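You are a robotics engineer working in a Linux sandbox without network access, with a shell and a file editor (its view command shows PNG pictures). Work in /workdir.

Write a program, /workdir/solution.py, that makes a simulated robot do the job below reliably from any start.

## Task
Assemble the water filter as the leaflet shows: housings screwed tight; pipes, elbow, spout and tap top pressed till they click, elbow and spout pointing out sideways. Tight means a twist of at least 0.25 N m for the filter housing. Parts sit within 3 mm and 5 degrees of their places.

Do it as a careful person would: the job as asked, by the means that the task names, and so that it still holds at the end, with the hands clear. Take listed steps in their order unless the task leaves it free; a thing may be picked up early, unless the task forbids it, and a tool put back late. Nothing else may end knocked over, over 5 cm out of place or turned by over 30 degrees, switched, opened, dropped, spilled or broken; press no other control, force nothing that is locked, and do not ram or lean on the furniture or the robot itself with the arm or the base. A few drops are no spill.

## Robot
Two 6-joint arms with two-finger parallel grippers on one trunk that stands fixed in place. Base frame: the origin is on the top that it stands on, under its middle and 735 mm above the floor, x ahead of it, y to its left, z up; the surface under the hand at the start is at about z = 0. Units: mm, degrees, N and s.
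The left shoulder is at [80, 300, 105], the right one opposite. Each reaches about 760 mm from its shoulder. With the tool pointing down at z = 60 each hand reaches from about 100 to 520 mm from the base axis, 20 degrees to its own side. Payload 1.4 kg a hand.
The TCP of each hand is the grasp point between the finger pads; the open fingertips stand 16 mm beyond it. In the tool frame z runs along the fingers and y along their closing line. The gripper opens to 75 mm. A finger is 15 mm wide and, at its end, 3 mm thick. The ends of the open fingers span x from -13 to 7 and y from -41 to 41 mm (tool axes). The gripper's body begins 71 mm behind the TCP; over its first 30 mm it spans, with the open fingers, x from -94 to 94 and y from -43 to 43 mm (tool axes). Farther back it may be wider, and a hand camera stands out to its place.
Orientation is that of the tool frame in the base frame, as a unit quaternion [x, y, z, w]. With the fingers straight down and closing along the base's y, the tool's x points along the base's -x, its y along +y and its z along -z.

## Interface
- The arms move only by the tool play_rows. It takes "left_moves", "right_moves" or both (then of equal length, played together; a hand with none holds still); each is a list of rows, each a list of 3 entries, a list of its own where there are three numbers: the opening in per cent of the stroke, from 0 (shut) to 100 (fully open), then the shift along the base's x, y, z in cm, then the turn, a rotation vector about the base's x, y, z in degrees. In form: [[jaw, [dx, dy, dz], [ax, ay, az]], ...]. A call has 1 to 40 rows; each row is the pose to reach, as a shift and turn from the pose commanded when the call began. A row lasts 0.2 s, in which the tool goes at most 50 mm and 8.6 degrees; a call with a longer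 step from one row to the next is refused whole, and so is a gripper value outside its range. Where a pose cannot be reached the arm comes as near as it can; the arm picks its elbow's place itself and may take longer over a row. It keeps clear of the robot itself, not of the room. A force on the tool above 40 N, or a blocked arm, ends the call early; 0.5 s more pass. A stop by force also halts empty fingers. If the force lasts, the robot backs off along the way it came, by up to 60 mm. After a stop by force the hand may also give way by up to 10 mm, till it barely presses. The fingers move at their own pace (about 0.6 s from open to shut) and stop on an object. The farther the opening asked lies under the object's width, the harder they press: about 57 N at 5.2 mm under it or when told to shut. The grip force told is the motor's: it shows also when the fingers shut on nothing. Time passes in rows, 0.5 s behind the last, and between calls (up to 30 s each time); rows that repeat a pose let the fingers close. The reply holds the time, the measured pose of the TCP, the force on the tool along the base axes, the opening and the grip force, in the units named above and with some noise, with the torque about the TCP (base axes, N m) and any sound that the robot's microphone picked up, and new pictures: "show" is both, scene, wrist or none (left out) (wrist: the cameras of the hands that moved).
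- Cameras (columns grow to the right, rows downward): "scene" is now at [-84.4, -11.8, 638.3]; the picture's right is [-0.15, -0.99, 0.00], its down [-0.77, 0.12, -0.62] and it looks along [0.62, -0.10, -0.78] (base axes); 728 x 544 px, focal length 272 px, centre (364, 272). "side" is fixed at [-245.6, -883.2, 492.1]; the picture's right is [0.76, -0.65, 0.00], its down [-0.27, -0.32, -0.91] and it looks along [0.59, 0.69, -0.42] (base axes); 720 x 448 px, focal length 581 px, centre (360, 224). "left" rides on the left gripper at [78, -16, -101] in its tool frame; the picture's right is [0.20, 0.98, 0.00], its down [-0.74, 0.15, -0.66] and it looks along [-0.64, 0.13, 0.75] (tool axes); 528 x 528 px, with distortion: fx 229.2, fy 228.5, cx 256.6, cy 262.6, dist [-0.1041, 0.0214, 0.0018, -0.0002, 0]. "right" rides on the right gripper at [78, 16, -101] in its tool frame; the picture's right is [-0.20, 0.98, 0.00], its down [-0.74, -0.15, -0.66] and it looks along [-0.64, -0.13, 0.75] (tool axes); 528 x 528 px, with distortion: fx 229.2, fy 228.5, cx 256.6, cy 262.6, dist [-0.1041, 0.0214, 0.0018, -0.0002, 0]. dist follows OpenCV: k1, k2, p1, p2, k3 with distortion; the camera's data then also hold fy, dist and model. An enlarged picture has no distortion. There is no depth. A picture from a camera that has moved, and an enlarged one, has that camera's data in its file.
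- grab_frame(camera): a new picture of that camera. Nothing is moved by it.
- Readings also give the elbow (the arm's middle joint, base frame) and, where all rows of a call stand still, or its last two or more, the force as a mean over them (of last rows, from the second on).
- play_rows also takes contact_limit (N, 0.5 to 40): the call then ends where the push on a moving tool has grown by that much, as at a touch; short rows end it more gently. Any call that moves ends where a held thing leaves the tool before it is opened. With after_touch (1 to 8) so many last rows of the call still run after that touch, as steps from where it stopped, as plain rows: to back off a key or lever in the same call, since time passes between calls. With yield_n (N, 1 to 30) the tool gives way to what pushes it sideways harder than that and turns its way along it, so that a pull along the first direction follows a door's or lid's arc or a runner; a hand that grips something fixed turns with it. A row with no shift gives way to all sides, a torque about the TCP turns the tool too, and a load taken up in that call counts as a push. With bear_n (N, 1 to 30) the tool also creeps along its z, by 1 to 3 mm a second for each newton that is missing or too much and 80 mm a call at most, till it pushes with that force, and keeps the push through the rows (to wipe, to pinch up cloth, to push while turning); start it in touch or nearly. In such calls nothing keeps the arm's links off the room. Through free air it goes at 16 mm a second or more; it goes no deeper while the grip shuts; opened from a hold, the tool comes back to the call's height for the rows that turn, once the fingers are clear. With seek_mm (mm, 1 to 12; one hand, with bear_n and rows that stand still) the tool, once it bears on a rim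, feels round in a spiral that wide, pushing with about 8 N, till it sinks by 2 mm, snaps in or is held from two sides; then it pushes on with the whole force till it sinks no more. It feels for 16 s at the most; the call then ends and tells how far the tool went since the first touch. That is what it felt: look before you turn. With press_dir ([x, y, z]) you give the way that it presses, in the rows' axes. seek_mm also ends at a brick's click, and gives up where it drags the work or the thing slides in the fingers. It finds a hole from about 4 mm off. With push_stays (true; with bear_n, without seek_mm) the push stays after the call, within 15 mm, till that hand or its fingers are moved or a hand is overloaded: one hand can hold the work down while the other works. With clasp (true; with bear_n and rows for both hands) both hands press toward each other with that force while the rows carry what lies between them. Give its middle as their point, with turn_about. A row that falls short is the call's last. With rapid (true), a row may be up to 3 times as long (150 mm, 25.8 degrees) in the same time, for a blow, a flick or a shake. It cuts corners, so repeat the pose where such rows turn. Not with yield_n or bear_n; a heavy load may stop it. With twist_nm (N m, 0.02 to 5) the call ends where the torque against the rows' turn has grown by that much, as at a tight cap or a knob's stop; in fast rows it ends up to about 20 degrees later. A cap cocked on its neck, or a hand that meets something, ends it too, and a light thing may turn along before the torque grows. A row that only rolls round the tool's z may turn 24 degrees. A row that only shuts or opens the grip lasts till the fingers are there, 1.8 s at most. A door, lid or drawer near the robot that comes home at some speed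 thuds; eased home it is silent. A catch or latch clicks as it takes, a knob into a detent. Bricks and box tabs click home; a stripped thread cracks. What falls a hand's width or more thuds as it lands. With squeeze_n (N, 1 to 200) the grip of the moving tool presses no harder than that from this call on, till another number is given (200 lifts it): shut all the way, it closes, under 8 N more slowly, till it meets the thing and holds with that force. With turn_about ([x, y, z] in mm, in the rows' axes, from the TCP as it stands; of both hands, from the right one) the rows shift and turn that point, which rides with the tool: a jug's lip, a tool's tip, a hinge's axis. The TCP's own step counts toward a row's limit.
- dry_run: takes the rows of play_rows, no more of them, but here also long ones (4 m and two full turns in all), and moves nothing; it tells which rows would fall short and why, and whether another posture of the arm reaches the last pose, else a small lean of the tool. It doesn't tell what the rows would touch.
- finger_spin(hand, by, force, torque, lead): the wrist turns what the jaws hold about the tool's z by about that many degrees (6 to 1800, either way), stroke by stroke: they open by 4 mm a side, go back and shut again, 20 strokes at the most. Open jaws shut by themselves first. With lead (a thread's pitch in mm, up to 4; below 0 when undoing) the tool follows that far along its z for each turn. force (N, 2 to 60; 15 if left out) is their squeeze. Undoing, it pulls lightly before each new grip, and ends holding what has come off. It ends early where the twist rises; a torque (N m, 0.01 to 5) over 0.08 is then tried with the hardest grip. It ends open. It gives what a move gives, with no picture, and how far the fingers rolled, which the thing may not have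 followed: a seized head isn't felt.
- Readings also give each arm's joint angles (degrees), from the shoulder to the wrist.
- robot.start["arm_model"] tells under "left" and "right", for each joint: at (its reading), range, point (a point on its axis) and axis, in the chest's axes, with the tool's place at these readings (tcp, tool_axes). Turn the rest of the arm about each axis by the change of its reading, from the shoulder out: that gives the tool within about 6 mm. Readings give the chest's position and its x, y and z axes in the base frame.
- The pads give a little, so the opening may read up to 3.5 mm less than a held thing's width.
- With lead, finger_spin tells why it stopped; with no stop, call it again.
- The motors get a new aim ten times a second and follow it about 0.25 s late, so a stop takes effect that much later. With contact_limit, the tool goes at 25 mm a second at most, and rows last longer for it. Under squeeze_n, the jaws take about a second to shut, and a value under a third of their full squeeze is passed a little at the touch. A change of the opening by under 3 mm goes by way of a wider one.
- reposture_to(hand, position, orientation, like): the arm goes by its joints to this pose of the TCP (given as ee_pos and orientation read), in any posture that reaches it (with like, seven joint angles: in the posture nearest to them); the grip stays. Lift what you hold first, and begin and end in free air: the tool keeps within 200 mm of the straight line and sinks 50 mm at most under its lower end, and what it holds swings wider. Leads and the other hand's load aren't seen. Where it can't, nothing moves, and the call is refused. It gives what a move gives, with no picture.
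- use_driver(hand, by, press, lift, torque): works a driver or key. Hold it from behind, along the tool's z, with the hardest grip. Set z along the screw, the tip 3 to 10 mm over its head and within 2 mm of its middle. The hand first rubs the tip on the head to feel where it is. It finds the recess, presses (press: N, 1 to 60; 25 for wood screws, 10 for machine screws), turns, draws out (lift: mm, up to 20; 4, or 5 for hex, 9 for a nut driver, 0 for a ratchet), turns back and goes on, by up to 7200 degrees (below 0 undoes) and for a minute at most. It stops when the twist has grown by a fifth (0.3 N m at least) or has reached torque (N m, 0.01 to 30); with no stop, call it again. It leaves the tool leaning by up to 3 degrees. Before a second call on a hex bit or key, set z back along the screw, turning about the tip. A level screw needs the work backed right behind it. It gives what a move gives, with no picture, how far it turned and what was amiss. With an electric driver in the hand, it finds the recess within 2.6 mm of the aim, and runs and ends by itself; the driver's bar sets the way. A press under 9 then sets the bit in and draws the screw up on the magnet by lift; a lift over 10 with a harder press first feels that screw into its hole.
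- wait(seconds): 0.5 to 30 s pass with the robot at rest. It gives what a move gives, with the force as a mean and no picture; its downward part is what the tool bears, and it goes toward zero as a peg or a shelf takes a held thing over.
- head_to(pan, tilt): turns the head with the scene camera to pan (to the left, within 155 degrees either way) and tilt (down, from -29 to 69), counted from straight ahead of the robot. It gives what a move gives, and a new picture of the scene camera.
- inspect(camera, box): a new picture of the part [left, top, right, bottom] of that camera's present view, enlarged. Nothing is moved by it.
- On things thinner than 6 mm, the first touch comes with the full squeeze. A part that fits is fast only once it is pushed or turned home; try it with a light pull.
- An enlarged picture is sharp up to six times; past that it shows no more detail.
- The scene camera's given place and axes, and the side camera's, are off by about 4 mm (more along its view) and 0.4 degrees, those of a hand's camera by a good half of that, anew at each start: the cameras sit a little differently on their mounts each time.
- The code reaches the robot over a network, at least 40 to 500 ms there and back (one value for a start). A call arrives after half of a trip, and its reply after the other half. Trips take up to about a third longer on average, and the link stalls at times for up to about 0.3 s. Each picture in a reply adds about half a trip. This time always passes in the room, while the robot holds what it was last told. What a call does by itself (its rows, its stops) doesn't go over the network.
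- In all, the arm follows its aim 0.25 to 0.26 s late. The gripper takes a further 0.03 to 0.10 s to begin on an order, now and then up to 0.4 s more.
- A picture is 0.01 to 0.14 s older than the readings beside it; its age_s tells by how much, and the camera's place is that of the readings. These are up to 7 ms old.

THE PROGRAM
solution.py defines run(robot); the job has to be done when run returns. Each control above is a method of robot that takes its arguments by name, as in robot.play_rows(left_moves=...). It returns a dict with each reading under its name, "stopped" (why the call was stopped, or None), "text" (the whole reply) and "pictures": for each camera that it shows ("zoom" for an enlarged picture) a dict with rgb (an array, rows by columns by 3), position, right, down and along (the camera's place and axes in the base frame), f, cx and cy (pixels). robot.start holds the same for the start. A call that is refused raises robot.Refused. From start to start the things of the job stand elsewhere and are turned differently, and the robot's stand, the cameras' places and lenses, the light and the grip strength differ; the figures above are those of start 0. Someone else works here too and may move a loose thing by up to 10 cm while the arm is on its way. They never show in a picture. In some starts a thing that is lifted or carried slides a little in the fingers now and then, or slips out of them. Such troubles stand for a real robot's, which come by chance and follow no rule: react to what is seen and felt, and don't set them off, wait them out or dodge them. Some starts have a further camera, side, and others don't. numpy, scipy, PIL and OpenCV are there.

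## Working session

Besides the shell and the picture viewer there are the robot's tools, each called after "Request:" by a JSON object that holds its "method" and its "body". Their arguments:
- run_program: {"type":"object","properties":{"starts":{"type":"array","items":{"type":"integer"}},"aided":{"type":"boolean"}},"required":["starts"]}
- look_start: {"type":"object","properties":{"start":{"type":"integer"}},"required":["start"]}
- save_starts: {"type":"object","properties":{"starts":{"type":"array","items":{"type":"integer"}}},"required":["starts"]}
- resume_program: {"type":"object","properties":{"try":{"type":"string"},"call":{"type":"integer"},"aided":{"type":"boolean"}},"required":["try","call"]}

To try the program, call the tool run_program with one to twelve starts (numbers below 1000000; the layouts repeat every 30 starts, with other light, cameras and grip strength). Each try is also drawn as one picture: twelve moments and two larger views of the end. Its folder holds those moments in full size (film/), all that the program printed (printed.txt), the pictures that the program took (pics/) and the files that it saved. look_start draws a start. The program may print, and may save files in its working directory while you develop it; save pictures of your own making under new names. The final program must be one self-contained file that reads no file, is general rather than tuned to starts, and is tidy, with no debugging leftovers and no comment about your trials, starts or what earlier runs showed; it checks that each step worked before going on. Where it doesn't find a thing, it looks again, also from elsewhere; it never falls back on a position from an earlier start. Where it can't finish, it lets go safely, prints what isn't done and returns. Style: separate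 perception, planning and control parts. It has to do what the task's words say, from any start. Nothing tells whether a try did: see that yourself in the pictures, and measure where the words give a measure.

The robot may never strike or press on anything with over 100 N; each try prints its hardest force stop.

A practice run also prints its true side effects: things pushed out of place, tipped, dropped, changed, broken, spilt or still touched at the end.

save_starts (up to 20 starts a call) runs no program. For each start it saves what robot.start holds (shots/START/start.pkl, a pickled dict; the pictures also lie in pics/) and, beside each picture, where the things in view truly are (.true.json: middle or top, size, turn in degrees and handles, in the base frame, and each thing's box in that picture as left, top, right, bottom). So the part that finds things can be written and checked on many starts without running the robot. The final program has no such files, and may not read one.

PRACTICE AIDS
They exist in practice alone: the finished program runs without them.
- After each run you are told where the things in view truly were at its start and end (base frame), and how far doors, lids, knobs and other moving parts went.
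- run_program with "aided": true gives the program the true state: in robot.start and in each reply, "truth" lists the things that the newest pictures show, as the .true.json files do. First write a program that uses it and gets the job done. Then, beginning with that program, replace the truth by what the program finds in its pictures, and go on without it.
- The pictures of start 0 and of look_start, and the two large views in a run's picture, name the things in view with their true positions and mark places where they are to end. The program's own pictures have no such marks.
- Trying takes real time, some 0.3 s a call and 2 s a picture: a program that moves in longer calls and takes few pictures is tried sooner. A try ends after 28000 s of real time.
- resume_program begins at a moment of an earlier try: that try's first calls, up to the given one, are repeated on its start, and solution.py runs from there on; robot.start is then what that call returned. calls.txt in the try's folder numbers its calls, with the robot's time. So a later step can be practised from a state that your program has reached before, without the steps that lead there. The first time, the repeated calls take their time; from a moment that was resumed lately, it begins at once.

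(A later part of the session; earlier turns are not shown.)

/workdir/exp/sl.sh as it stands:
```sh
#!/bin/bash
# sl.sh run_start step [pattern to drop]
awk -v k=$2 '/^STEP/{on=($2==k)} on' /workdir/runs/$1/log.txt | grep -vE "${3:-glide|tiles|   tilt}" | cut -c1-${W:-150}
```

View /workdir/v/m.png

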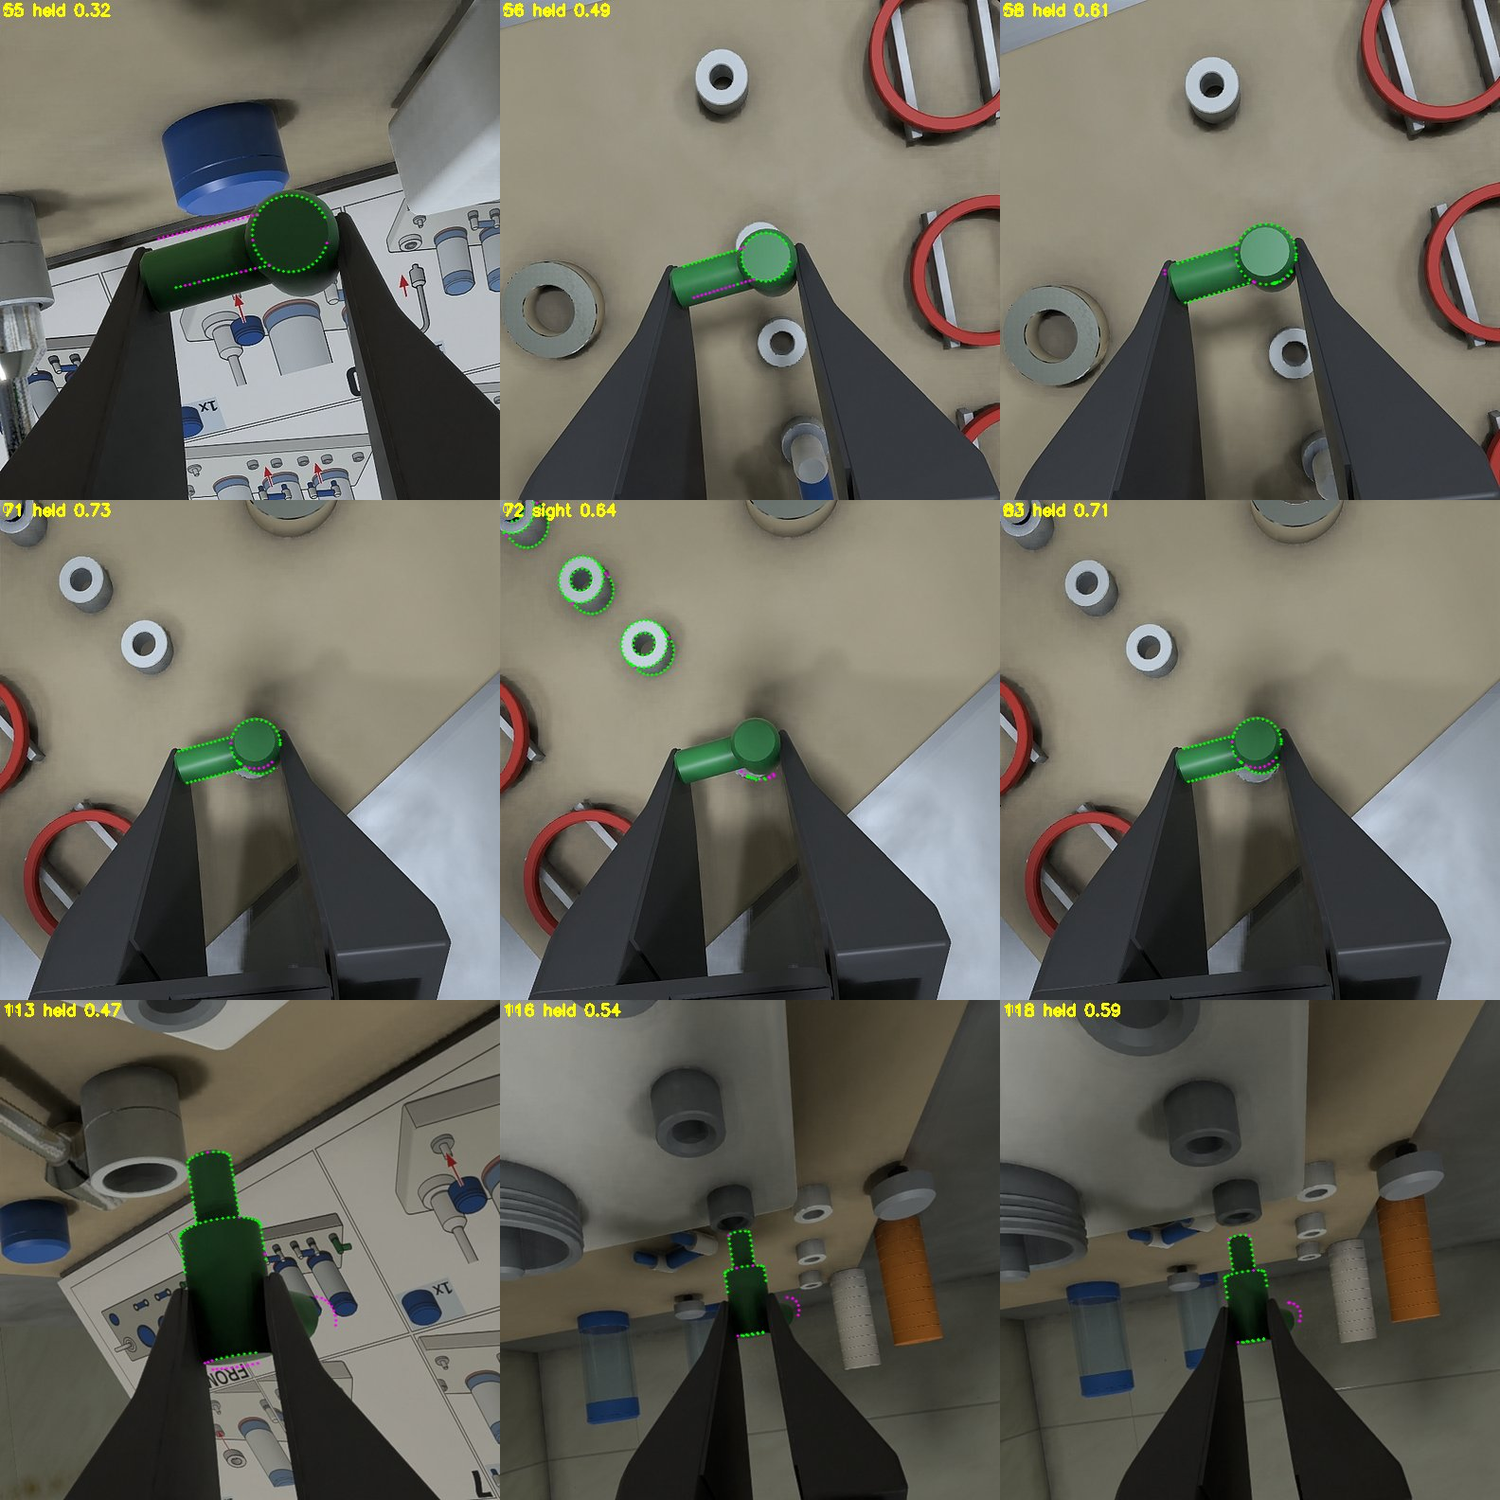

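```bash
cd /workdir && F='glide|patterns|sight|slipped|look prior|socketed|survey|tiles'; for rs in "6 16" "1 16" "7 16" "10 16"; do set -- $rs; echo "=========== $1 step $2"; W=110 exp/sl.sh 016_start$1 $2 "$F" | head -45; done
```

```text
=========== 6 step 16
STEP 16 spout [call 277 t 646 cpu 105 mem 317]
  leg left 9.14 final tilt 73 > 74 w 10.00 at [399.2 -316.5 99.1] [call 279 t 654 cpu 107 mem 405]
   examined spout (1.17) moved [-0.76 5.19 -0.47] 3.48
   gripped 9.00 of 10.00
   held 0.48 [0.66 -0.58 0.44] [-0.38 1.36 -0.62] #113
  onward 2.30 final [130.4 -49.7 44.4] [-0.01 0.00 1.00]
   held 0.51 [0.21 -0.61 0.90] [0.46 1.71 0.09] #114
  at [3.42 -6.02 17.2]
   drift [-0.04 -0.41 0.16 -1.10 0.08 -0.45] [-0.01 -0.27 -0.16 -0.39 -0.02 0.04]
 TROUBLE the spout does not come to stand over its place [call 293 t 685 cpu 108 mem 405]
   held 0.42 [2.82 0.84 11.4] [-0.57 -5.99 1.58] #123
  onward 7.06 final [130.4 -49.7 44.4] [-0.01 0.00 1.00]
   held 0.51 [-3.07 -0.34 -4.33] [1.31 4.75 -0.39] #124
  at [-2.96 -14.2 29.9]
   held 0.56 [0.04 0.18 0.02] [-0.30 -0.44 0.17] #125
  at [-1.71 -0.02 17.2]
  entered [-1.73 0.93 12.4] of 14.00
  push 3.50 [1.19 -0.51 11.6] read [3.30 -1.30 4.60] 9.00
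  push 3.50 [-2.89 2.13 12.3] read [-5.10 3.90 -0.60] 9.00
   held 0.55 [0.06 -0.22 0.02] [0.20 -0.10 -0.04] #126
  at [1.05 -0.19 18.2]
  entered [-0.76 1.35 12.5] of 14.00
  push 3.50 [0.55 -1.55 11.5] read [1.60 -3.80 3.60] 9.00
  push 3.50 [-0.07 1.63 12.2] read [0.00 3.00 3.10] 9.00
   held 0.56 [-0.16 0.21 -0.06] [-0.10 0.06 0.02] #127
  at [-0.03 -0.46 16.7]
  entered [-1.11 0.72 12.7] of 14.00
  push 3.50 [2.27 -1.12 11.9] read [3.20 -2.80 4.10] 9.00
  push 3.50 [-8.85 3.21 13.1] read [-3.20 1.10 -2.20] 9.00
   held 0.55 [0.74 0.22 0.01] [-0.17 0.41 0.02] #128
  at [-1.03 -0.34 17.1]
  entered [-0.37 1.38 11.9] of 14.00
  push 3.50 [3.66 -1.41 11.2] read [4.20 -2.00 3.00] 9.00
  down [1.39 3.93 12.0]
  push 5.00 [0.42 3.00 11.2] read [1.10 0.30 7.80] 9.00
  push 9.00 [-1.45 2.53 9.75] read [1.20 -3.60 11.3] 9.00
  push 14.00 [0.24 1.45 7.26] read [0.30 -1.50 14.5] 9.00
  push 20.00 [0.36 -0.39 1.45] read [-2.40 -1.50 17.3] 9.00
  push 26.00 [-2.09 -2.47 -1.52] read [-3.70 -1.40 24.3] 9.00
   held 0.56 [-0.79 -0.07 -0.03] [0.19 0.15 -0.13] #129
  at [-0.58 -0.65 22.1]
  entered [-1.55 0.16 12.5] of 14.00
  push 3.50 [-1.46 -1.38 11.5] read [1.50 -3.90 3.90] 9.00
  push 3.50 [0.07 0.01 12.0] read [3.20 -0.50 4.40] 9.00
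   drift [-0.07 -0.16 0.45 -0.81 -0.13 -0.50] [-0.23 -0.51 -0.21 -0.75 0.36 -0.09]
=========== 1 step 16
STEP 16 spout [call 387 t 909 cpu 158 mem 330]
  leg right 16.06 stop tilt 30 > 60 w 10.00 at [390.3 -169.7 25.5] [call 387 t 909 cpu 160 mem 398]
   examined spout (0.86 1.06) moved [-2.72 -2.28 3.33] 12.20
   gripped 8.90 of 10.00
   held 0.40 [1.45 0.92 3.23] [0.07 -1.44 0.40] #140
  onward 15.72 stop [383.4 -36.7 47.1] [-0.00 0.00 1.00]
   held 0.35 [-0.86 -0.81 1.58] [0.79 0.55 0.45] #141
  at [-1.23 -1.40 22.5]
   held 0.33 [-0.06 -0.27 0.07] [0.28 -0.33 -0.12] #143
  at [-2.07 -0.01 23.2]
  entered [1.51 -0.81 13.2] of 14.00
  push 3.50 [-2.87 1.31 13.0] read [-2.30 -6.50 0.90] 8.90
  push 3.50 [-1.80 0.45 12.9] read [1.00 5.70 3.70] 8.90
   held 0.39 [0.20 0.00 0.17] [0.20 0.32 0.08] #145
  at [0.21 1.34 23.7]
  entered [-0.80 1.44 13.8] of 14.00
  push 3.50 [-1.49 0.67 12.7] read [1.90 2.40 1.30] 8.90
  push 3.50 [0.24 -0.15 13.1] read [1.10 3.80 1.90] 8.90
   held 0.40 [-0.15 -0.01 0.01] [0.15 0.17 -0.03] #147
  at [-1.04 0.74 23.8]
  entered [-0.04 0.23 13.6] of 14.00
  push 3.50 [-1.36 -0.46 13.1] read [0.40 -2.10 4.00] 8.90
  push 3.50 [1.44 -0.38 13.6] read [-0.30 2.80 1.20] 8.90
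   held 0.40 [-0.26 0.01 -0.03] [0.14 0.09 0.08] #149
  at [2.56 1.87 21.3]
  entered [-0.27 1.36 13.4] of 14.00
  push 3.50 [-0.07 0.55 13.2] read [2.10 7.20 2.60] 8.90
  push 3.50 [-0.41 0.84 13.2] read [0.10 6.70 3.40] 8.90
   held 0.45 [-1.30 -1.06 3.50] [-1.16 -0.56 0.92] #151
  at [-1.94 -0.10 20.5]
  entered [-1.68 -1.87 10.3] of 14.00
  down [-2.04 -1.79 10.2]
  push 5.00 [-2.76 -3.67 6.96] read [0.80 -1.10 6.00] 8.90
  push 5.00 [-3.87 -4.93 6.52] read [-0.40 -2.40 5.10] 8.90
   held 0.52 [-0.35 0.25 0.41] [0.03 0.10 0.06] #153
  at [-1.79 0.44 22.8]
  entered [0.80 0.28 10.7] of 14.00
  down [1.45 3.08 10.4]
  push 5.00 [0.23 3.08 8.85] read [0.00 2.40 6.50] 8.90
  push 5.00 [-0.33 2.63 8.86] read [-0.20 0.60 7.00] 8.90
   held 0.54 [-0.08 -0.18 -0.07] [0.07 -0.38 -0.20] #155
  at [1.47 0.19 23.2]
  entered [-0.07 -1.86 11.0] of 14.00
  down [0.84 -0.75 10.2]
  push 5.00 [-0.26 -1.05 8.45] read [0.60 3.20 6.60] 8.90
=========== 7 step 16
STEP 16 spout [call 316 t 625 cpu 81 mem 327]
  leg right 49.15 stop tilt 24 > 75 w 24.00 at [404.6 -186.9 27.7] [call 316 t 625 cpu 83 mem 399]
   examined spout (1.21) moved [1.67 -0.09 3.50] 7.95
   gripped 23.30 of 24.00
   held 0.39 [-1.60 0.89 2.06] [0.12 -3.34 -0.00] #109
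  onward 28.07 stop [413.2 42.5 45.8] [-0.01 0.00 1.00]
   held 0.47 [-1.26 -1.26 6.12] [0.18 -4.30 -0.63] #110
  at [2.05 9.04 26.1]
   held 0.43 [-0.15 0.42 -0.06] [-0.35 -1.98 -0.47] #112
  at [1.89 1.89 21.3]
  entered [0.09 1.74 14.3] of 14.00
  push 3.50 [0.06 0.93 13.9] read [4.80 4.20 3.10] 23.30
  push 3.50 [0.01 0.88 13.7] read [1.90 2.00 5.20] 23.30
   held 0.43 [-0.47 -0.24 0.46] [0.22 1.67 0.46] #114
  at [-0.79 -1.24 20.0]
  entered [0.74 0.31 14.0] of 14.00
  push 3.50 [0.17 1.01 13.9] read [6.10 3.10 4.00] 23.30
  push 3.50 [0.60 0.58 13.7] read [1.90 2.40 3.10] 23.30
   drift [0.08 -0.23 0.66 -1.17 0.28 0.26] [0.06 -0.30 -0.20 -0.78 -0.47 0.24]
   held 0.45 [-0.09 -0.01 0.22] [-0.32 -0.00 -0.05] #116
  at [-1.37 -1.25 21.3]
  entered [0.13 -0.14 13.9] of 14.00
  push 3.50 [-0.73 2.17 13.1] read [2.20 -0.40 6.40] 23.30
  push 3.50 [-0.14 0.84 12.8] read [1.00 2.80 4.90] 23.30
   held 0.46 [-0.30 -0.33 -0.08] [-0.07 0.07 0.05] #118
  at [-0.23 0.28 20.5]
  entered [2.45 0.92 14.1] of 14.00
  push 3.50 [-2.10 4.63 12.7] read [6.50 1.90 3.50] 23.30
   held 0.46 [0.14 0.35 0.16] [-0.22 0.13 -0.21] #120
  at [-1.41 0.11 21.0]
  entered [1.01 -1.30 13.9] of 14.00
  push 3.50 [-1.59 0.14 13.9] read [0.70 -0.90 2.40] 23.30
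  push 3.50 [-0.67 -0.97 13.5] read [-4.20 -0.50 1.60] 23.30
   held 0.45 [0.09 -0.05 0.07] [-0.06 0.05 0.08] #122
  at [-0.17 0.63 24.0]
  entered [0.77 1.39 13.4] of 14.00
  push 3.50 [-1.01 3.38 12.6] read [6.30 3.00 2.00] 23.30
  push 3.50 [-0.38 2.65 12.4] read [2.80 4.30 2.80] 23.30
   held 0.45 [-0.05 0.00 0.08] [0.10 -0.26 0.09] #124
  at [1.03 -1.89 23.1]
  entered [1.55 0.07 13.8] of 14.00
  push 3.50 [0.83 -0.03 14.1] read [-1.30 0.80 1.90] 23.30
  push 3.50 [0.96 0.09 14.0] read [5.20 0.50 5.20] 23.30
 TROUBLE the spout does not go in [call 379 t 728 cpu 88 mem 399]
   held 0.45 [-1.26 0.11 1.87] [2.49 0.78 0.65] #134
=========== 10 step 16
STEP 16 spout [call 207 t 451 cpu 101 mem 327]
   examined spout (1.20) moved [-2.83 1.43 -0.11] 4.10
 TROUBLE there is no way to bring the spout to its place [call 209 t 461 cpu 107 mem 413]
  leg left 29.53 stop tilt 39 > 75 w 10.00 at [507.3 127.9 21.0] [call 236 t 512 cpu 112 mem 413]
   examined spout (0.95) moved [4.58 0.10 0.14] 0.96
 TROUBLE the fingers met something on their way [call 242 t 532 cpu 114 mem 413]
  leg left 32.00 stop tilt 38 > 75 w 24.00 at [511.9 128.0 21.2] [call 255 t 539 cpu 115 mem 413]
   examined spout (1.08) moved [-1.49 -0.47 1.94] 0.53
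   drift [0.42 0.65 -0.93 1.21 0.42 0.28] [0.14 0.51 -0.65 0.37 0.25 0.06]
 TROUBLE the fingers met something on their way [call 262 t 555 cpu 117 mem 413]
  leg left 25.60 stop tilt 34 > 90 w 10.00 at [510.4 127.5 23.1] [call 275 t 563 cpu 119 mem 413]
   examined spout (1.28) moved [-2.45 2.06 0.86] 13.43
   drift [-0.08 0.48 -0.81 1.08 -0.21 0.20] [0.02 0.21 -0.47 -0.05 -0.08 -0.18]
   gripped 0.00 of 10.00
 TROUBLE the fingers did not close on the part [call 284 t 584 cpu 121 mem 413]
  leg left 25.05 stop tilt 14 > 90 w 10.00 at [508.0 129.6 24.0] [call 297 t 590 cpu 123 mem 413]
   examined spout (1.26) moved [5.54 -3.73 -1.49] 15.97
  leg left 26.44 stop tilt 30 > 90 w 10.00 at [513.5 125.9 22.5] [call 299 t 598 cpu 125 mem 413]
   examined spout (1.13) moved [-1.65 2.54 2.39] 8.66
   gripped 8.00 of 10.00
   TEXT 307 (stopped in row 3 (left hand): the held thing left the tool; the commanded pose is now the measure
 TROUBLE the left arm was stopped: stopped in row 3 (left hand): the held thing left the tool; the commanded p
  LOST spout 0.00
  leg left 33.08 stop tilt 35 > 75 w 24.00 at [514.9 123.3 21.1] [call 321 t 623 cpu 132 mem 413]
   examined spout (1.06) moved [-1.55 2.56 1.60] 2.66
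 TROUBLE the fingers met something on their way [call 327 t 644 cpu 133 mem 413]
  leg left 32.24 stop tilt 35 > 75 w 24.00 at [513.4 125.8 22.7] [call 340 t 652 cpu 135 mem 413]
   examined spout (1.14) moved [2.32 -2.18 -0.16] 2.64
 TROUBLE the fingers met something on their way [call 346 t 670 cpu 136 mem 413]
  leg left 36.03 stop tilt 30 > 90 w 10.00 at [515.7 123.6 22.5] [call 359 t 678 cpu 138 mem 413]
   examined spout (1.08) moved [-5.29 -15.2 24.5] 110.92
  leg left 5.76 final tilt 50 > 60 w 10.00 at [510.4 108.5 47.1] [call 361 t 686 cpu 139 mem 413]
   examined spout (1.18) moved [10.6 10.9 -10.2] 144.34
 TROUBLE the spout cannot be brought to its place [call 363 t 690 cpu 141 mem 413]
   examined spout (1.39) moved [-5.51 6.76 -12.2] 24.47
 TROUBLE there is no way to bring the spout to its place [call 378 t 708 cpu 145 mem 413]
FAILED 16
END [call 383 t 716 cpu 145 mem 413]
TOLD end ((lter base (350.00 102.00 43.00) -90.00 0)) believed -89.82
TOLD end ((lter base (350.00 102.00 43.00) -90.00 0) (link pipe (306.00 169.00 65.00) -90.00 0) (link pipe (38
TOLD end ((lter base (350.00 102.00 43.00) -90.00 0) (seal ring (270.00 -123.00 23.00) -90.00 0) (seal ring (2
```

```bash
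cd /workdir && F='glide|patterns|sight|slipped|look prior|socketed|survey|tiles'; for rs in "1 12" "14 15" "15 15" "17 15"; do set -- $rs; echo "=========== $1 step $2"; W=130 exp/sl.sh 016_start$1 $2 "$F" | head -32; done
```

```text
=========== 1 step 12
STEP 12 link pipe [call 109 t 324 cpu 49 mem 330]
  leg left 25.75 stop tilt 7 > 8 w 12.00 at [197.5 167.1 17.1] [call 109 t 324 cpu 53 mem 330]
   examined link pipe (1.38) moved [-1.87 -0.77 -0.79] 0.88
   gripped 11.50 of 12.00
   held 0.44 [-0.67 -0.76 -3.59] [-0.10 -3.14 0.59] #43
  onward 26.56 stop [370.2 353.1 46.5] [0.00 0.00 -1.00]
   held 0.54 [2.18 0.47 -0.49] [-0.18 1.80 -1.17] #44
  leg left 18.10 stop tilt 30 > 42 w 53.00 at [368.6 354.2 29.2] [call 125 t 383 cpu 67 mem 330]
   examined link pipe (1.60) moved [-0.46 -0.47 0.07] 0.25
   gripped 51.40 of 53.00
   held 0.71 [1.66 -0.11 0.82] [-0.37 -0.12 -0.08] #46
  onward 13.14 stop [182.4 125.4 16.8] [0.00 0.95 -0.31]
   held 0.61 [0.64 -0.23 -0.06] [-0.00 -0.41 0.16] #47
  leg left 7.55 final tilt 15 > 75 w 53.00 at [174.6 111.4 6.40] [call 140 t 427 cpu 73 mem 330]
   examined link pipe (1.56) moved [1.50 3.75 0.92] 0.29
   gripped 51.60 of 53.00
   held 0.66 [-0.64 -0.63 1.55] [-2.92 0.39 -1.13] #49
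  onward 4.86 final [311.2 166.2 47.0] [0.00 0.00 1.00]
   held 0.60 [1.38 -0.29 -0.44] [-0.80 -2.16 -0.47] #50
  at [1.15 -1.12 19.9]
   held 0.62 [-0.09 -0.17 -0.11] [0.10 -0.09 -0.01] #52
  at [0.92 -0.18 15.3]
  entered [3.30 1.61 11.9] of 10.20
  push 3.50 [-2.24 -0.28 11.3] read [2.50 -3.20 1.80] 51.60
  push 3.50 [3.33 0.32 10.5] read [2.00 4.80 0.20] 51.60
   held 0.63 [0.26 0.15 0.13] [-0.15 -0.14 0.10] #54
  at [0.57 -0.72 15.2]
  entered [1.09 2.61 10.4] of 10.20
  push 3.50 [-0.33 -0.75 11.0] read [3.30 -0.80 3.60] 51.60
  push 3.50 [0.54 0.23 10.7] read [-0.80 -1.10 5.10] 51.60
   held 0.59 [-0.25 -0.09 -0.28] [0.07 0.14 -0.04] #56
  at [-2.19 0.61 16.2]
=========== 14 step 15
STEP 15 trim ring [call 181 t 483 cpu 120 mem 326]
  leg right 3.11 final tilt 22 > 22 w 40.00 at [497.6 -609.2 5.72] [call 181 t 483 cpu 121 mem 326]
   examined trim ring (1.37) moved [-0.67 -0.93 0.59] 0.70
   gripped 37.50 of 40.00
   held 0.62 [-0.35 -0.12 -0.08] [-0.64 -0.16 0.28] #67
  onward 0.08 final [379.5 -237.7 47.8] [-0.00 -0.00 1.00]
   held 0.59 [0.43 -0.41 -0.16] [-0.22 0.85 0.21] #68
  at [-0.56 -1.30 23.6]
   held 0.64 [-0.02 0.16 -0.09] [0.20 -0.17 -0.16] #70
  at [-1.73 -0.81 17.2]
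  entered [0.39 0.10 9.15] of 12.80
  down [0.29 -0.10 -0.54]
  SITS trim  0.66 [0.19 0.15 -1.04 0.29] free 0.64 [-0.02 0.12 -0.84 1.35] z 0.61 [-1.10 0.08] #73
=========== 15 step 15
STEP 15 trim ring [call 228 t 664 cpu 102 mem 330]
  leg left 10.14 stop tilt 60 > 30 w 34.40 at [413.6 57.0 66.6] [call 228 t 664 cpu 106 mem 330]
   examined elbow (1.19) moved [3.84 2.87 -0.13] 23.31
  leg left 15.63 stop tilt 7 > 49 w 34.40 at [417.5 59.9 66.4] [call 230 t 671 cpu 108 mem 330]
   examined elbow (1.02) moved [-3.18 -2.28 -0.78] 23.32
  leg left 12.53 stop tilt 14 > 49 w 34.40 at [414.3 57.6 65.7] [call 233 t 682 cpu 111 mem 330]
   examined elbow (0.98) moved [-0.11 0.19 -0.04] 1.56
   gripped 32.80 of 34.40
   held 0.39 [-0.37 -0.01 2.85] [1.74 0.54 0.83] #95
  onward 8.70 stop [146.6 8.96 3.39] [-0.07 -0.90 0.44]
   held 0.30 [-0.41 0.54 -0.21] [-0.74 -0.27 0.11] #96
  leg left 9.09 final tilt 45 > 45 w 40.00 at [170.8 -269.9 5.47] [call 248 t 722 cpu 118 mem 330]
   examined trim ring (1.24) moved [-1.86 -1.15 1.08] 0.61
   gripped 38.70 of 40.00
   held 0.51 [-0.66 -0.29 -0.00] [-0.23 -0.22 0.13] #98
  onward 2.55 final [409.4 65.8 48.0] [0.00 0.00 1.00]
   held 0.55 [0.45 -0.37 -0.30] [0.49 0.81 -0.55] #99
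  at [3.01 0.75 20.3]
   held 0.47 [-0.01 0.32 -0.53] [0.02 0.03 0.17] #101
  at [1.24 -1.92 15.8]
  entered [-2.99 2.51 14.3] of 12.80
  push 3.50 [-0.23 -0.79 13.9] read [4.10 -4.40 5.30] 38.70
  push 3.50 [0.43 1.54 13.4] read [-1.40 2.90 5.80] 38.70
   held 0.57 [-0.02 0.12 -0.10] [0.01 0.05 0.07] #103
  at [0.12 -0.32 17.5]
  entered [-2.38 1.75 14.4] of 12.80
  push 3.50 [3.48 -0.17 11.0] read [4.30 -3.00 2.90] 38.70
  push 3.50 [0.53 -1.09 0.46] read [-7.50 3.80 -0.90] 38.70
  SITS trim  0.36 [-0.48 0.16 -0.38 0.27] free 0.48 [-2.86 0.30 -1.07 0.64] z 0.36 [-0.26 0.11] #106
  SITS trim  0.54 [-0.79 0.39 -0.78 0.34] free 0.63 [-1.24 1.41 -1.52 1.18] z 0.53 [-0.57 0.10] #108
 TROUBLE the trim ring does not sit in its place [call 277 t 793 cpu 123 mem 330]
  leg left 2.95 final tilt 1 > 0 w 40.00 at [409.6 65.0 52.6] [call 290 t 801 cpu 126 mem 330]
=========== 17 step 15
STEP 15 trim ring [call 187 t 411 cpu 73 mem 327]
  leg left 17.04 stop tilt 57 > 49 w 40.00 at [671.6 60.9 25.7] [call 189 t 420 cpu 73 mem 327]
   not there False #75
   not there False #76
   examined trim ring (0.00 0.00) moved [0.00 0.00 0.00] 0.00
 TROUBLE the trim ring is not where it was [call 193 t 430 cpu 74 mem 327]
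   not there False #86
   examined trim ring (0.89 0.00 0.91) moved [14.2 0.68 8.55] 0.83
  leg right 15.62 stop tilt 20 > 33 w 40.00 at [237.8 -50.6 40.7] [call 212 t 454 cpu 83 mem 327]
   not there False #88
   not there False #89
   examined trim ring (0.00 0.00) moved [0.00 0.00 0.00] 0.00
 TROUBLE the trim ring is not where it was [call 216 t 468 cpu 83 mem 327]
   not there False #98
   not there False #99
   examined trim ring (0.00 0.00) moved [0.00 0.00 0.00] 0.00
   not there False #108
   not there False #110
   examined trim ring (0.00 0.69 0.00) moved [-14.2 -0.89 0.48] 7.49
  search [544.0 -121.5 24.0] missing () #111 [call 253 t 525 cpu 98 mem 327]
  leg right 1.92 final tilt 52 > 1 w 40.00 at [483.6 -334.7 31.3] [call 253 t 525 cpu 98 mem 327]
   not there False #112
   not there False #113
   examined trim ring (0.00 0.00) moved [0.00 0.00 0.00] 0.00
 TROUBLE the trim ring is not where it was [call 258 t 541 cpu 99 mem 327]
   not there False #122
   not there False #123
   examined trim ring (0.00 0.00) moved [0.00 0.00 0.00] 0.00
FAILED 15
```

```bash
cd /workdir && grep -l "seek" exp/* runs/*/calls.txt runs/*/solution.py 2>/dev/null | head; ls exp | tr '\n' ' '; cat src/s70_arm.py
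```

```text
exp/t4.py
runs/016_start1/solution.py
runs/016_start10/solution.py
runs/016_start14/solution.py
runs/016_start15/solution.py
runs/016_start17/solution.py
runs/016_start2/solution.py
runs/016_start6/solution.py
runs/016_start7/solution.py
__pycache__ basefit.pkl basefit.py basefit2.py basefit3.py ck.py dev.py dim2.py dims.py e1.py e2.py e3.py e4.py ed.py fix1.py fix2.py fix3.py fix4.py grip1.py kin0.py kin2.py kin3.py kinfit.py lint.py meas.py near.py partfit.py plan1.py plan2.py plan3.py plan4.py plan5.py plan6.py probe.py probe2.py probe3.py q1.py q2.py r1.py r2.py rest1.py sl.sh st1.py surv.py surv2.py t1.py t2.py t3.py t4.py top.py why.py why2.py world0.pkl world1.pkl world2.pkl world3.pkl world4.pkl world5.pkl world6.pkl world7.pkl world8.pkl world9.pkl from s65_paths import *  #DEV
from devlog import log, show, now, checkpoint, restore, Tap  #DEV

# ======================================================================================
# CONTROL, ONE ARM: rows for the robot, with the joints' friction and sag allowed for.
# ======================================================================================

JOINT_STIFFNESS = np.array([80.0, 80.0, 80.0, 10.0, 10.0, 10.0])
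FRICTION_BAND = np.array([0.35, 0.62, 0.75, 0.5, 0.5, 0.42]) * DEG


class Trouble(Exception):
    """A step did not go as planned."""


class Stopped(Trouble):
    """The robot ended a move early."""


def row_load(a, b):
    """The share of a row's longest step that lies between two tool poses."""
    step = difference(a, b)
    return max(norm(step[:3]) / 47.0, norm(step[3:]) / (8.1 * DEG))


class Arm:
    """q is what the joints read, aim what their motors were last told; both follow the robot's replies."""

    def __init__(self, robot, hand, calibration):
        self.robot, self.hand, self.calibration = robot, hand, calibration
        self.opening, self.heard = FULL_OPENING, []
        self.note(robot.start)
        self.aim, self.signs, self.in_step = self.q, np.ones(6), True
        self.forget_play()

    def forget_play(self):
        """For each joint, the aim leads the reading by sag + sign * band; both are learnt on the way."""
        self.play_model = np.c_[np.zeros(6), FRICTION_BAND]
        self.play_spread = np.tile(np.diag([0.3 * DEG, 0.15 * DEG]) ** 2, (6, 1, 1))
        self.learnt_at = self.q

    def note(self, reply):
        self.q = solve_joints(self.hand, pose_from_reading(reply, self.hand))[0]
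        self.width, self.time = reply[self.hand + "_width"], reply["time"]
        self.heard += re.findall(r"[a-z]+", str(reply.get("heard", "")))
        self.reply = reply  #DEV

    @property
    def posture(self):
        return self.q, (self.aim - self.q) / DEG

    @property
    def tool(self):
        return self.calibration.tool(self.hand, self.posture)

    @property
    def camera_frame(self):
        return self.tool @ self.calibration.mount(self.hand)

    @property
    def eye(self):
        return apply(self.tool, CAMERA_AT[self.hand])

    def kinematics(self):
        return self.calibration.kinematics(self.hand)

    def lead(self, signs):
        return self.play_model[:, 0] + signs * self.play_model[:, 1]

    def joints_for(self, tool, signs=0.0):
        return self.calibration.joints_for(self.hand, tool, self.lead(signs) / DEG)

    def synchronise(self, q=None):
        """Makes the commanded pose known again by commanding it outright, or else does so after the next move."""
        self.aim = self.q if q is None else q
        T = forward(self.hand, self.aim)
        try:
            self.note(self.robot.reposture_to(hand=self.hand, position=T[:3, 3].tolist(),
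                                              orientation=Rotation.from_matrix(T[:3, :3]).as_quat().tolist()))
            self.in_step = True
        except self.robot.Refused:
            self.in_step = False

    def play(self, aims, opening=None, **options):
        """Plays joint aims as rows, with further rows put in where a step is too long.
        The fingers open at once, but narrow only in the last rows."""
        before, rows = self.opening, [self.aim]
        self.opening = before if opening is None else float(np.clip(opening, 0.0, FULL_OPENING))
        for aim in np.clip(aims, JOINT_LOW - 1.3 * DEG, JOINT_HIGH + 1.3 * DEG):
            count = math.ceil(row_load(forward(self.hand, rows[-1]), forward(self.hand, aim)) * 1.02) or 1
            rows += list(np.linspace(rows[-1], aim, count + 1)[1:])
        rows = rows[1:]
        while rows:
            steps = [difference(T, forward(self.hand, self.aim)) for T in forward(self.hand, np.array(rows[:40]))]
            steps = list(itertools.takewhile(lambda step: norm(step[3:]) < 160 * DEG, steps))
            jaws = [max(self.opening, before * (len(rows) - k > 3)) * 100.0 / FULL_OPENING for k in range(len(steps))]
            moves = [[jaw, (step[:3] / 10).tolist(), (step[3:] / DEG).tolist()] for jaw, step in zip(jaws, steps)]
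            reply = self.robot.play_rows(**{self.hand + "_moves": moves}, **options)
            self.note(reply)
            self.aim, rows = rows[len(steps) - 1], rows[len(steps):]
            if reply["stopped"]:
                self.synchronise()
                raise Stopped(f"the {self.hand} arm was stopped: {reply['stopped']}")
            if "out of reach" in reply["text"]:
                self.synchronise()
                raise Trouble(f"the {self.hand} arm fell short of a pose")

    def travel(self, waypoints, opening=None):
        """Straight moves of the joints through free air, eased at every corner."""
        corners = [self.aim] + [q for q, before in zip(waypoints, [self.q] + list(waypoints)) if np.abs(q - before).max() > 1e-4]
        if len(corners) < 2:
            return
        last = corners[-1] - (corners[-2] if len(corners) > 2 else self.q)
        self.signs = np.where(np.abs(last) > 0.3 * DEG, np.sign(last), self.signs)
        corners[-1] = corners[-1] + self.lead(self.signs * ramp(np.abs(last), 0.1 * DEG, 0.5 * DEG))
        aims = []
        for a, b in zip(corners, corners[1:]):
            poses = forward(self.hand, np.linspace(a, b, 13))
            loads = np.cumsum([0.0] + [max(row_load(*pair), np.abs(b - a).max() / (144 * DEG), 1e-6) for pair in zip(poses, poses[1:])])
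            count = math.ceil(loads[-1] + 1.3)
            speeds = np.minimum(1.0, np.minimum(0.5 + 0.5 * np.arange(count), 0.25 + 0.45 * np.arange(count)[::-1]))
            shares = np.interp(np.cumsum(speeds) / speeds.sum() * loads[-1], loads, np.linspace(0.0, 1.0, 13))
            aims += list(a + shares[:, None] * (b - a))
        self.play(aims, opening)
        if not self.in_step:
            self.synchronise(self.aim)

    def slide(self, goal, speed=60.0, opening=None):
        """Moves the tool on a straight line to a true pose."""
        start = self.tool
        count = max(2, math.ceil(row_load(start, goal) * 235.0 / speed))
        line = np.array([self.joints_for(between(start, goal, share)) for share in np.arange(count + 1) / count])
        travel = line[-1] - line[0]
        moving = np.abs(travel) > 0.25 * DEG
        self.signs = np.where(moving, np.sign(travel), self.signs)
        line = line[1:] + self.joints_for(goal, self.signs) - line[-1]
        self.play(line + np.where(moving, self.lead(self.signs), self.aim - self.q), opening)

    def glide(self, goal, run_up, free=True):
        """Comes exactly to a true pose from the one that lies off it by the vector run_up. Every joint ends by
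        moving one way, against its friction, whose lead is known. free: nothing is in the way, so that the
        error tells about the joints. Returns what is left of the error."""
        travel = self.joints_for(goal) - self.joints_for(lifted(goal, run_up))
        signs = np.where(np.abs(travel) > 0.15 * DEG, np.sign(travel), self.signs)
        end = self.joints_for(goal, signs)
        spare = signs * np.maximum(0.45 * DEG - signs * travel, 0.0)
        start = end - travel - spare
        behind = signs * (start - self.q) > -0.1 * DEG
        aims = [start + self.lead(np.where(behind, signs, -signs))] * (1 if behind.all() else 3)
        left = np.linspace(1.0, 0.0, 6 + int(norm(run_up) / 9))[1:, None]
        line = np.array([self.joints_for(lifted(goal, run_up * share ** 1.6), signs) for share in left[:, 0]])
        self.play(aims + list(line - spare * left ** 2.5 + self.lead(signs)))
        self.signs = signs
        miss = difference(self.tool, goal)
        log("   glide", miss[:3], "dq", (self.q - end) * signs / DEG)  #DEV
        if free:
            self.learn_play()
        return miss

    def home_in(self, goal, run_up, free):
        """Glides to just short of a pose, which teaches it the joints' sag there, and then to the pose."""
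        way = unit(run_up)
        self.glide(lifted(goal, 7.0 * way), run_up - 7.0 * way)
        return self.glide(goal, 10.0 * way, free)

    def learn_play(self):
        """Learns from where the joints have come to rest. If that is far off, the command itself has drifted."""
        self.play_spread[:, 0, 0] += (0.04 * DEG) ** 2 + (0.4 * DEG * min(norm(self.q - self.learnt_at), 1.0)) ** 2
        causes, surprise = np.c_[np.ones(6), self.signs], self.aim - self.q - self.lead(self.signs)
        pull = np.einsum("jab,jb->ja", self.play_spread, causes)
        variance = np.sum(pull * causes, 1) + (0.06 * DEG) ** 2
        self.play_model += pull * (surprise / variance)[:, None]
        self.play_spread -= pull[:, :, None] * pull[:, None] / variance[:, None, None]
        self.learnt_at = self.q
        if (np.abs(surprise) > 0.6 * DEG + 2.0 * np.sqrt(variance)).any() or np.abs(self.play_model[:, 0]).max() > 1.1 * DEG:
            log("   drift", surprise / DEG, self.play_model[:, 0] / DEG)  #DEV
            self.synchronise()
            self.forget_play()

    def signs_along(self, travel):
        """Which way each joint's friction works during a motion of the joints; 0 for those that hardly move."""
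        return np.clip(travel / (0.12 * np.abs(travel).max() + 1e-9), -1.0, 1.0)

    def strain(self, load, point, q):
        """The lead of the aims that makes the motors put a force and a torque on a point."""
        return joint_effects(self.hand, q, point).T @ (load * (1e-3, 1e-3, 1e-3, 1.0, 1.0, 1.0)) / JOINT_STIFFNESS

    def bear(self, load, point, step, rows=3):
        """Leans on the work with a force and a torque, and follows it by a small step if it gives way.
        Returns by how much the point shifted and turned."""
        before, travel = self.tool, np.linalg.solve(joint_effects(self.hand, self.q, point), step)
        aim = self.q + travel + self.lead(self.signs_along(travel)) + self.strain(load, point, self.q)
        self.play(np.linspace(self.aim, aim, rows + 1)[1:])
        return difference(self.tool @ inverse(before) @ pose(position=point), pose(position=point))

    def relax(self):
        """Takes the push off the work."""
        calm = self.q + self.lead(0.0)
        self.play([(self.aim + calm) / 2, calm])

    def grip(self, opening, **options):
        self.play([self.aim] * 2, opening, **options)

    def follow(self, tools, **options):
        """Moves the tool through true poses, one a row, with the friction of each joint allowed for."""
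        line = np.array([self.joints_for(tool) for tool in tools])
        signs = np.array([self.signs_along(step) for step in np.gradient(line, axis=0)])
        self.signs = np.where(np.abs(signs[-1]) > 0.5, np.sign(signs[-1]), self.signs)
        self.play([q + self.lead(s) for q, s in zip(line, signs)], **options)
```

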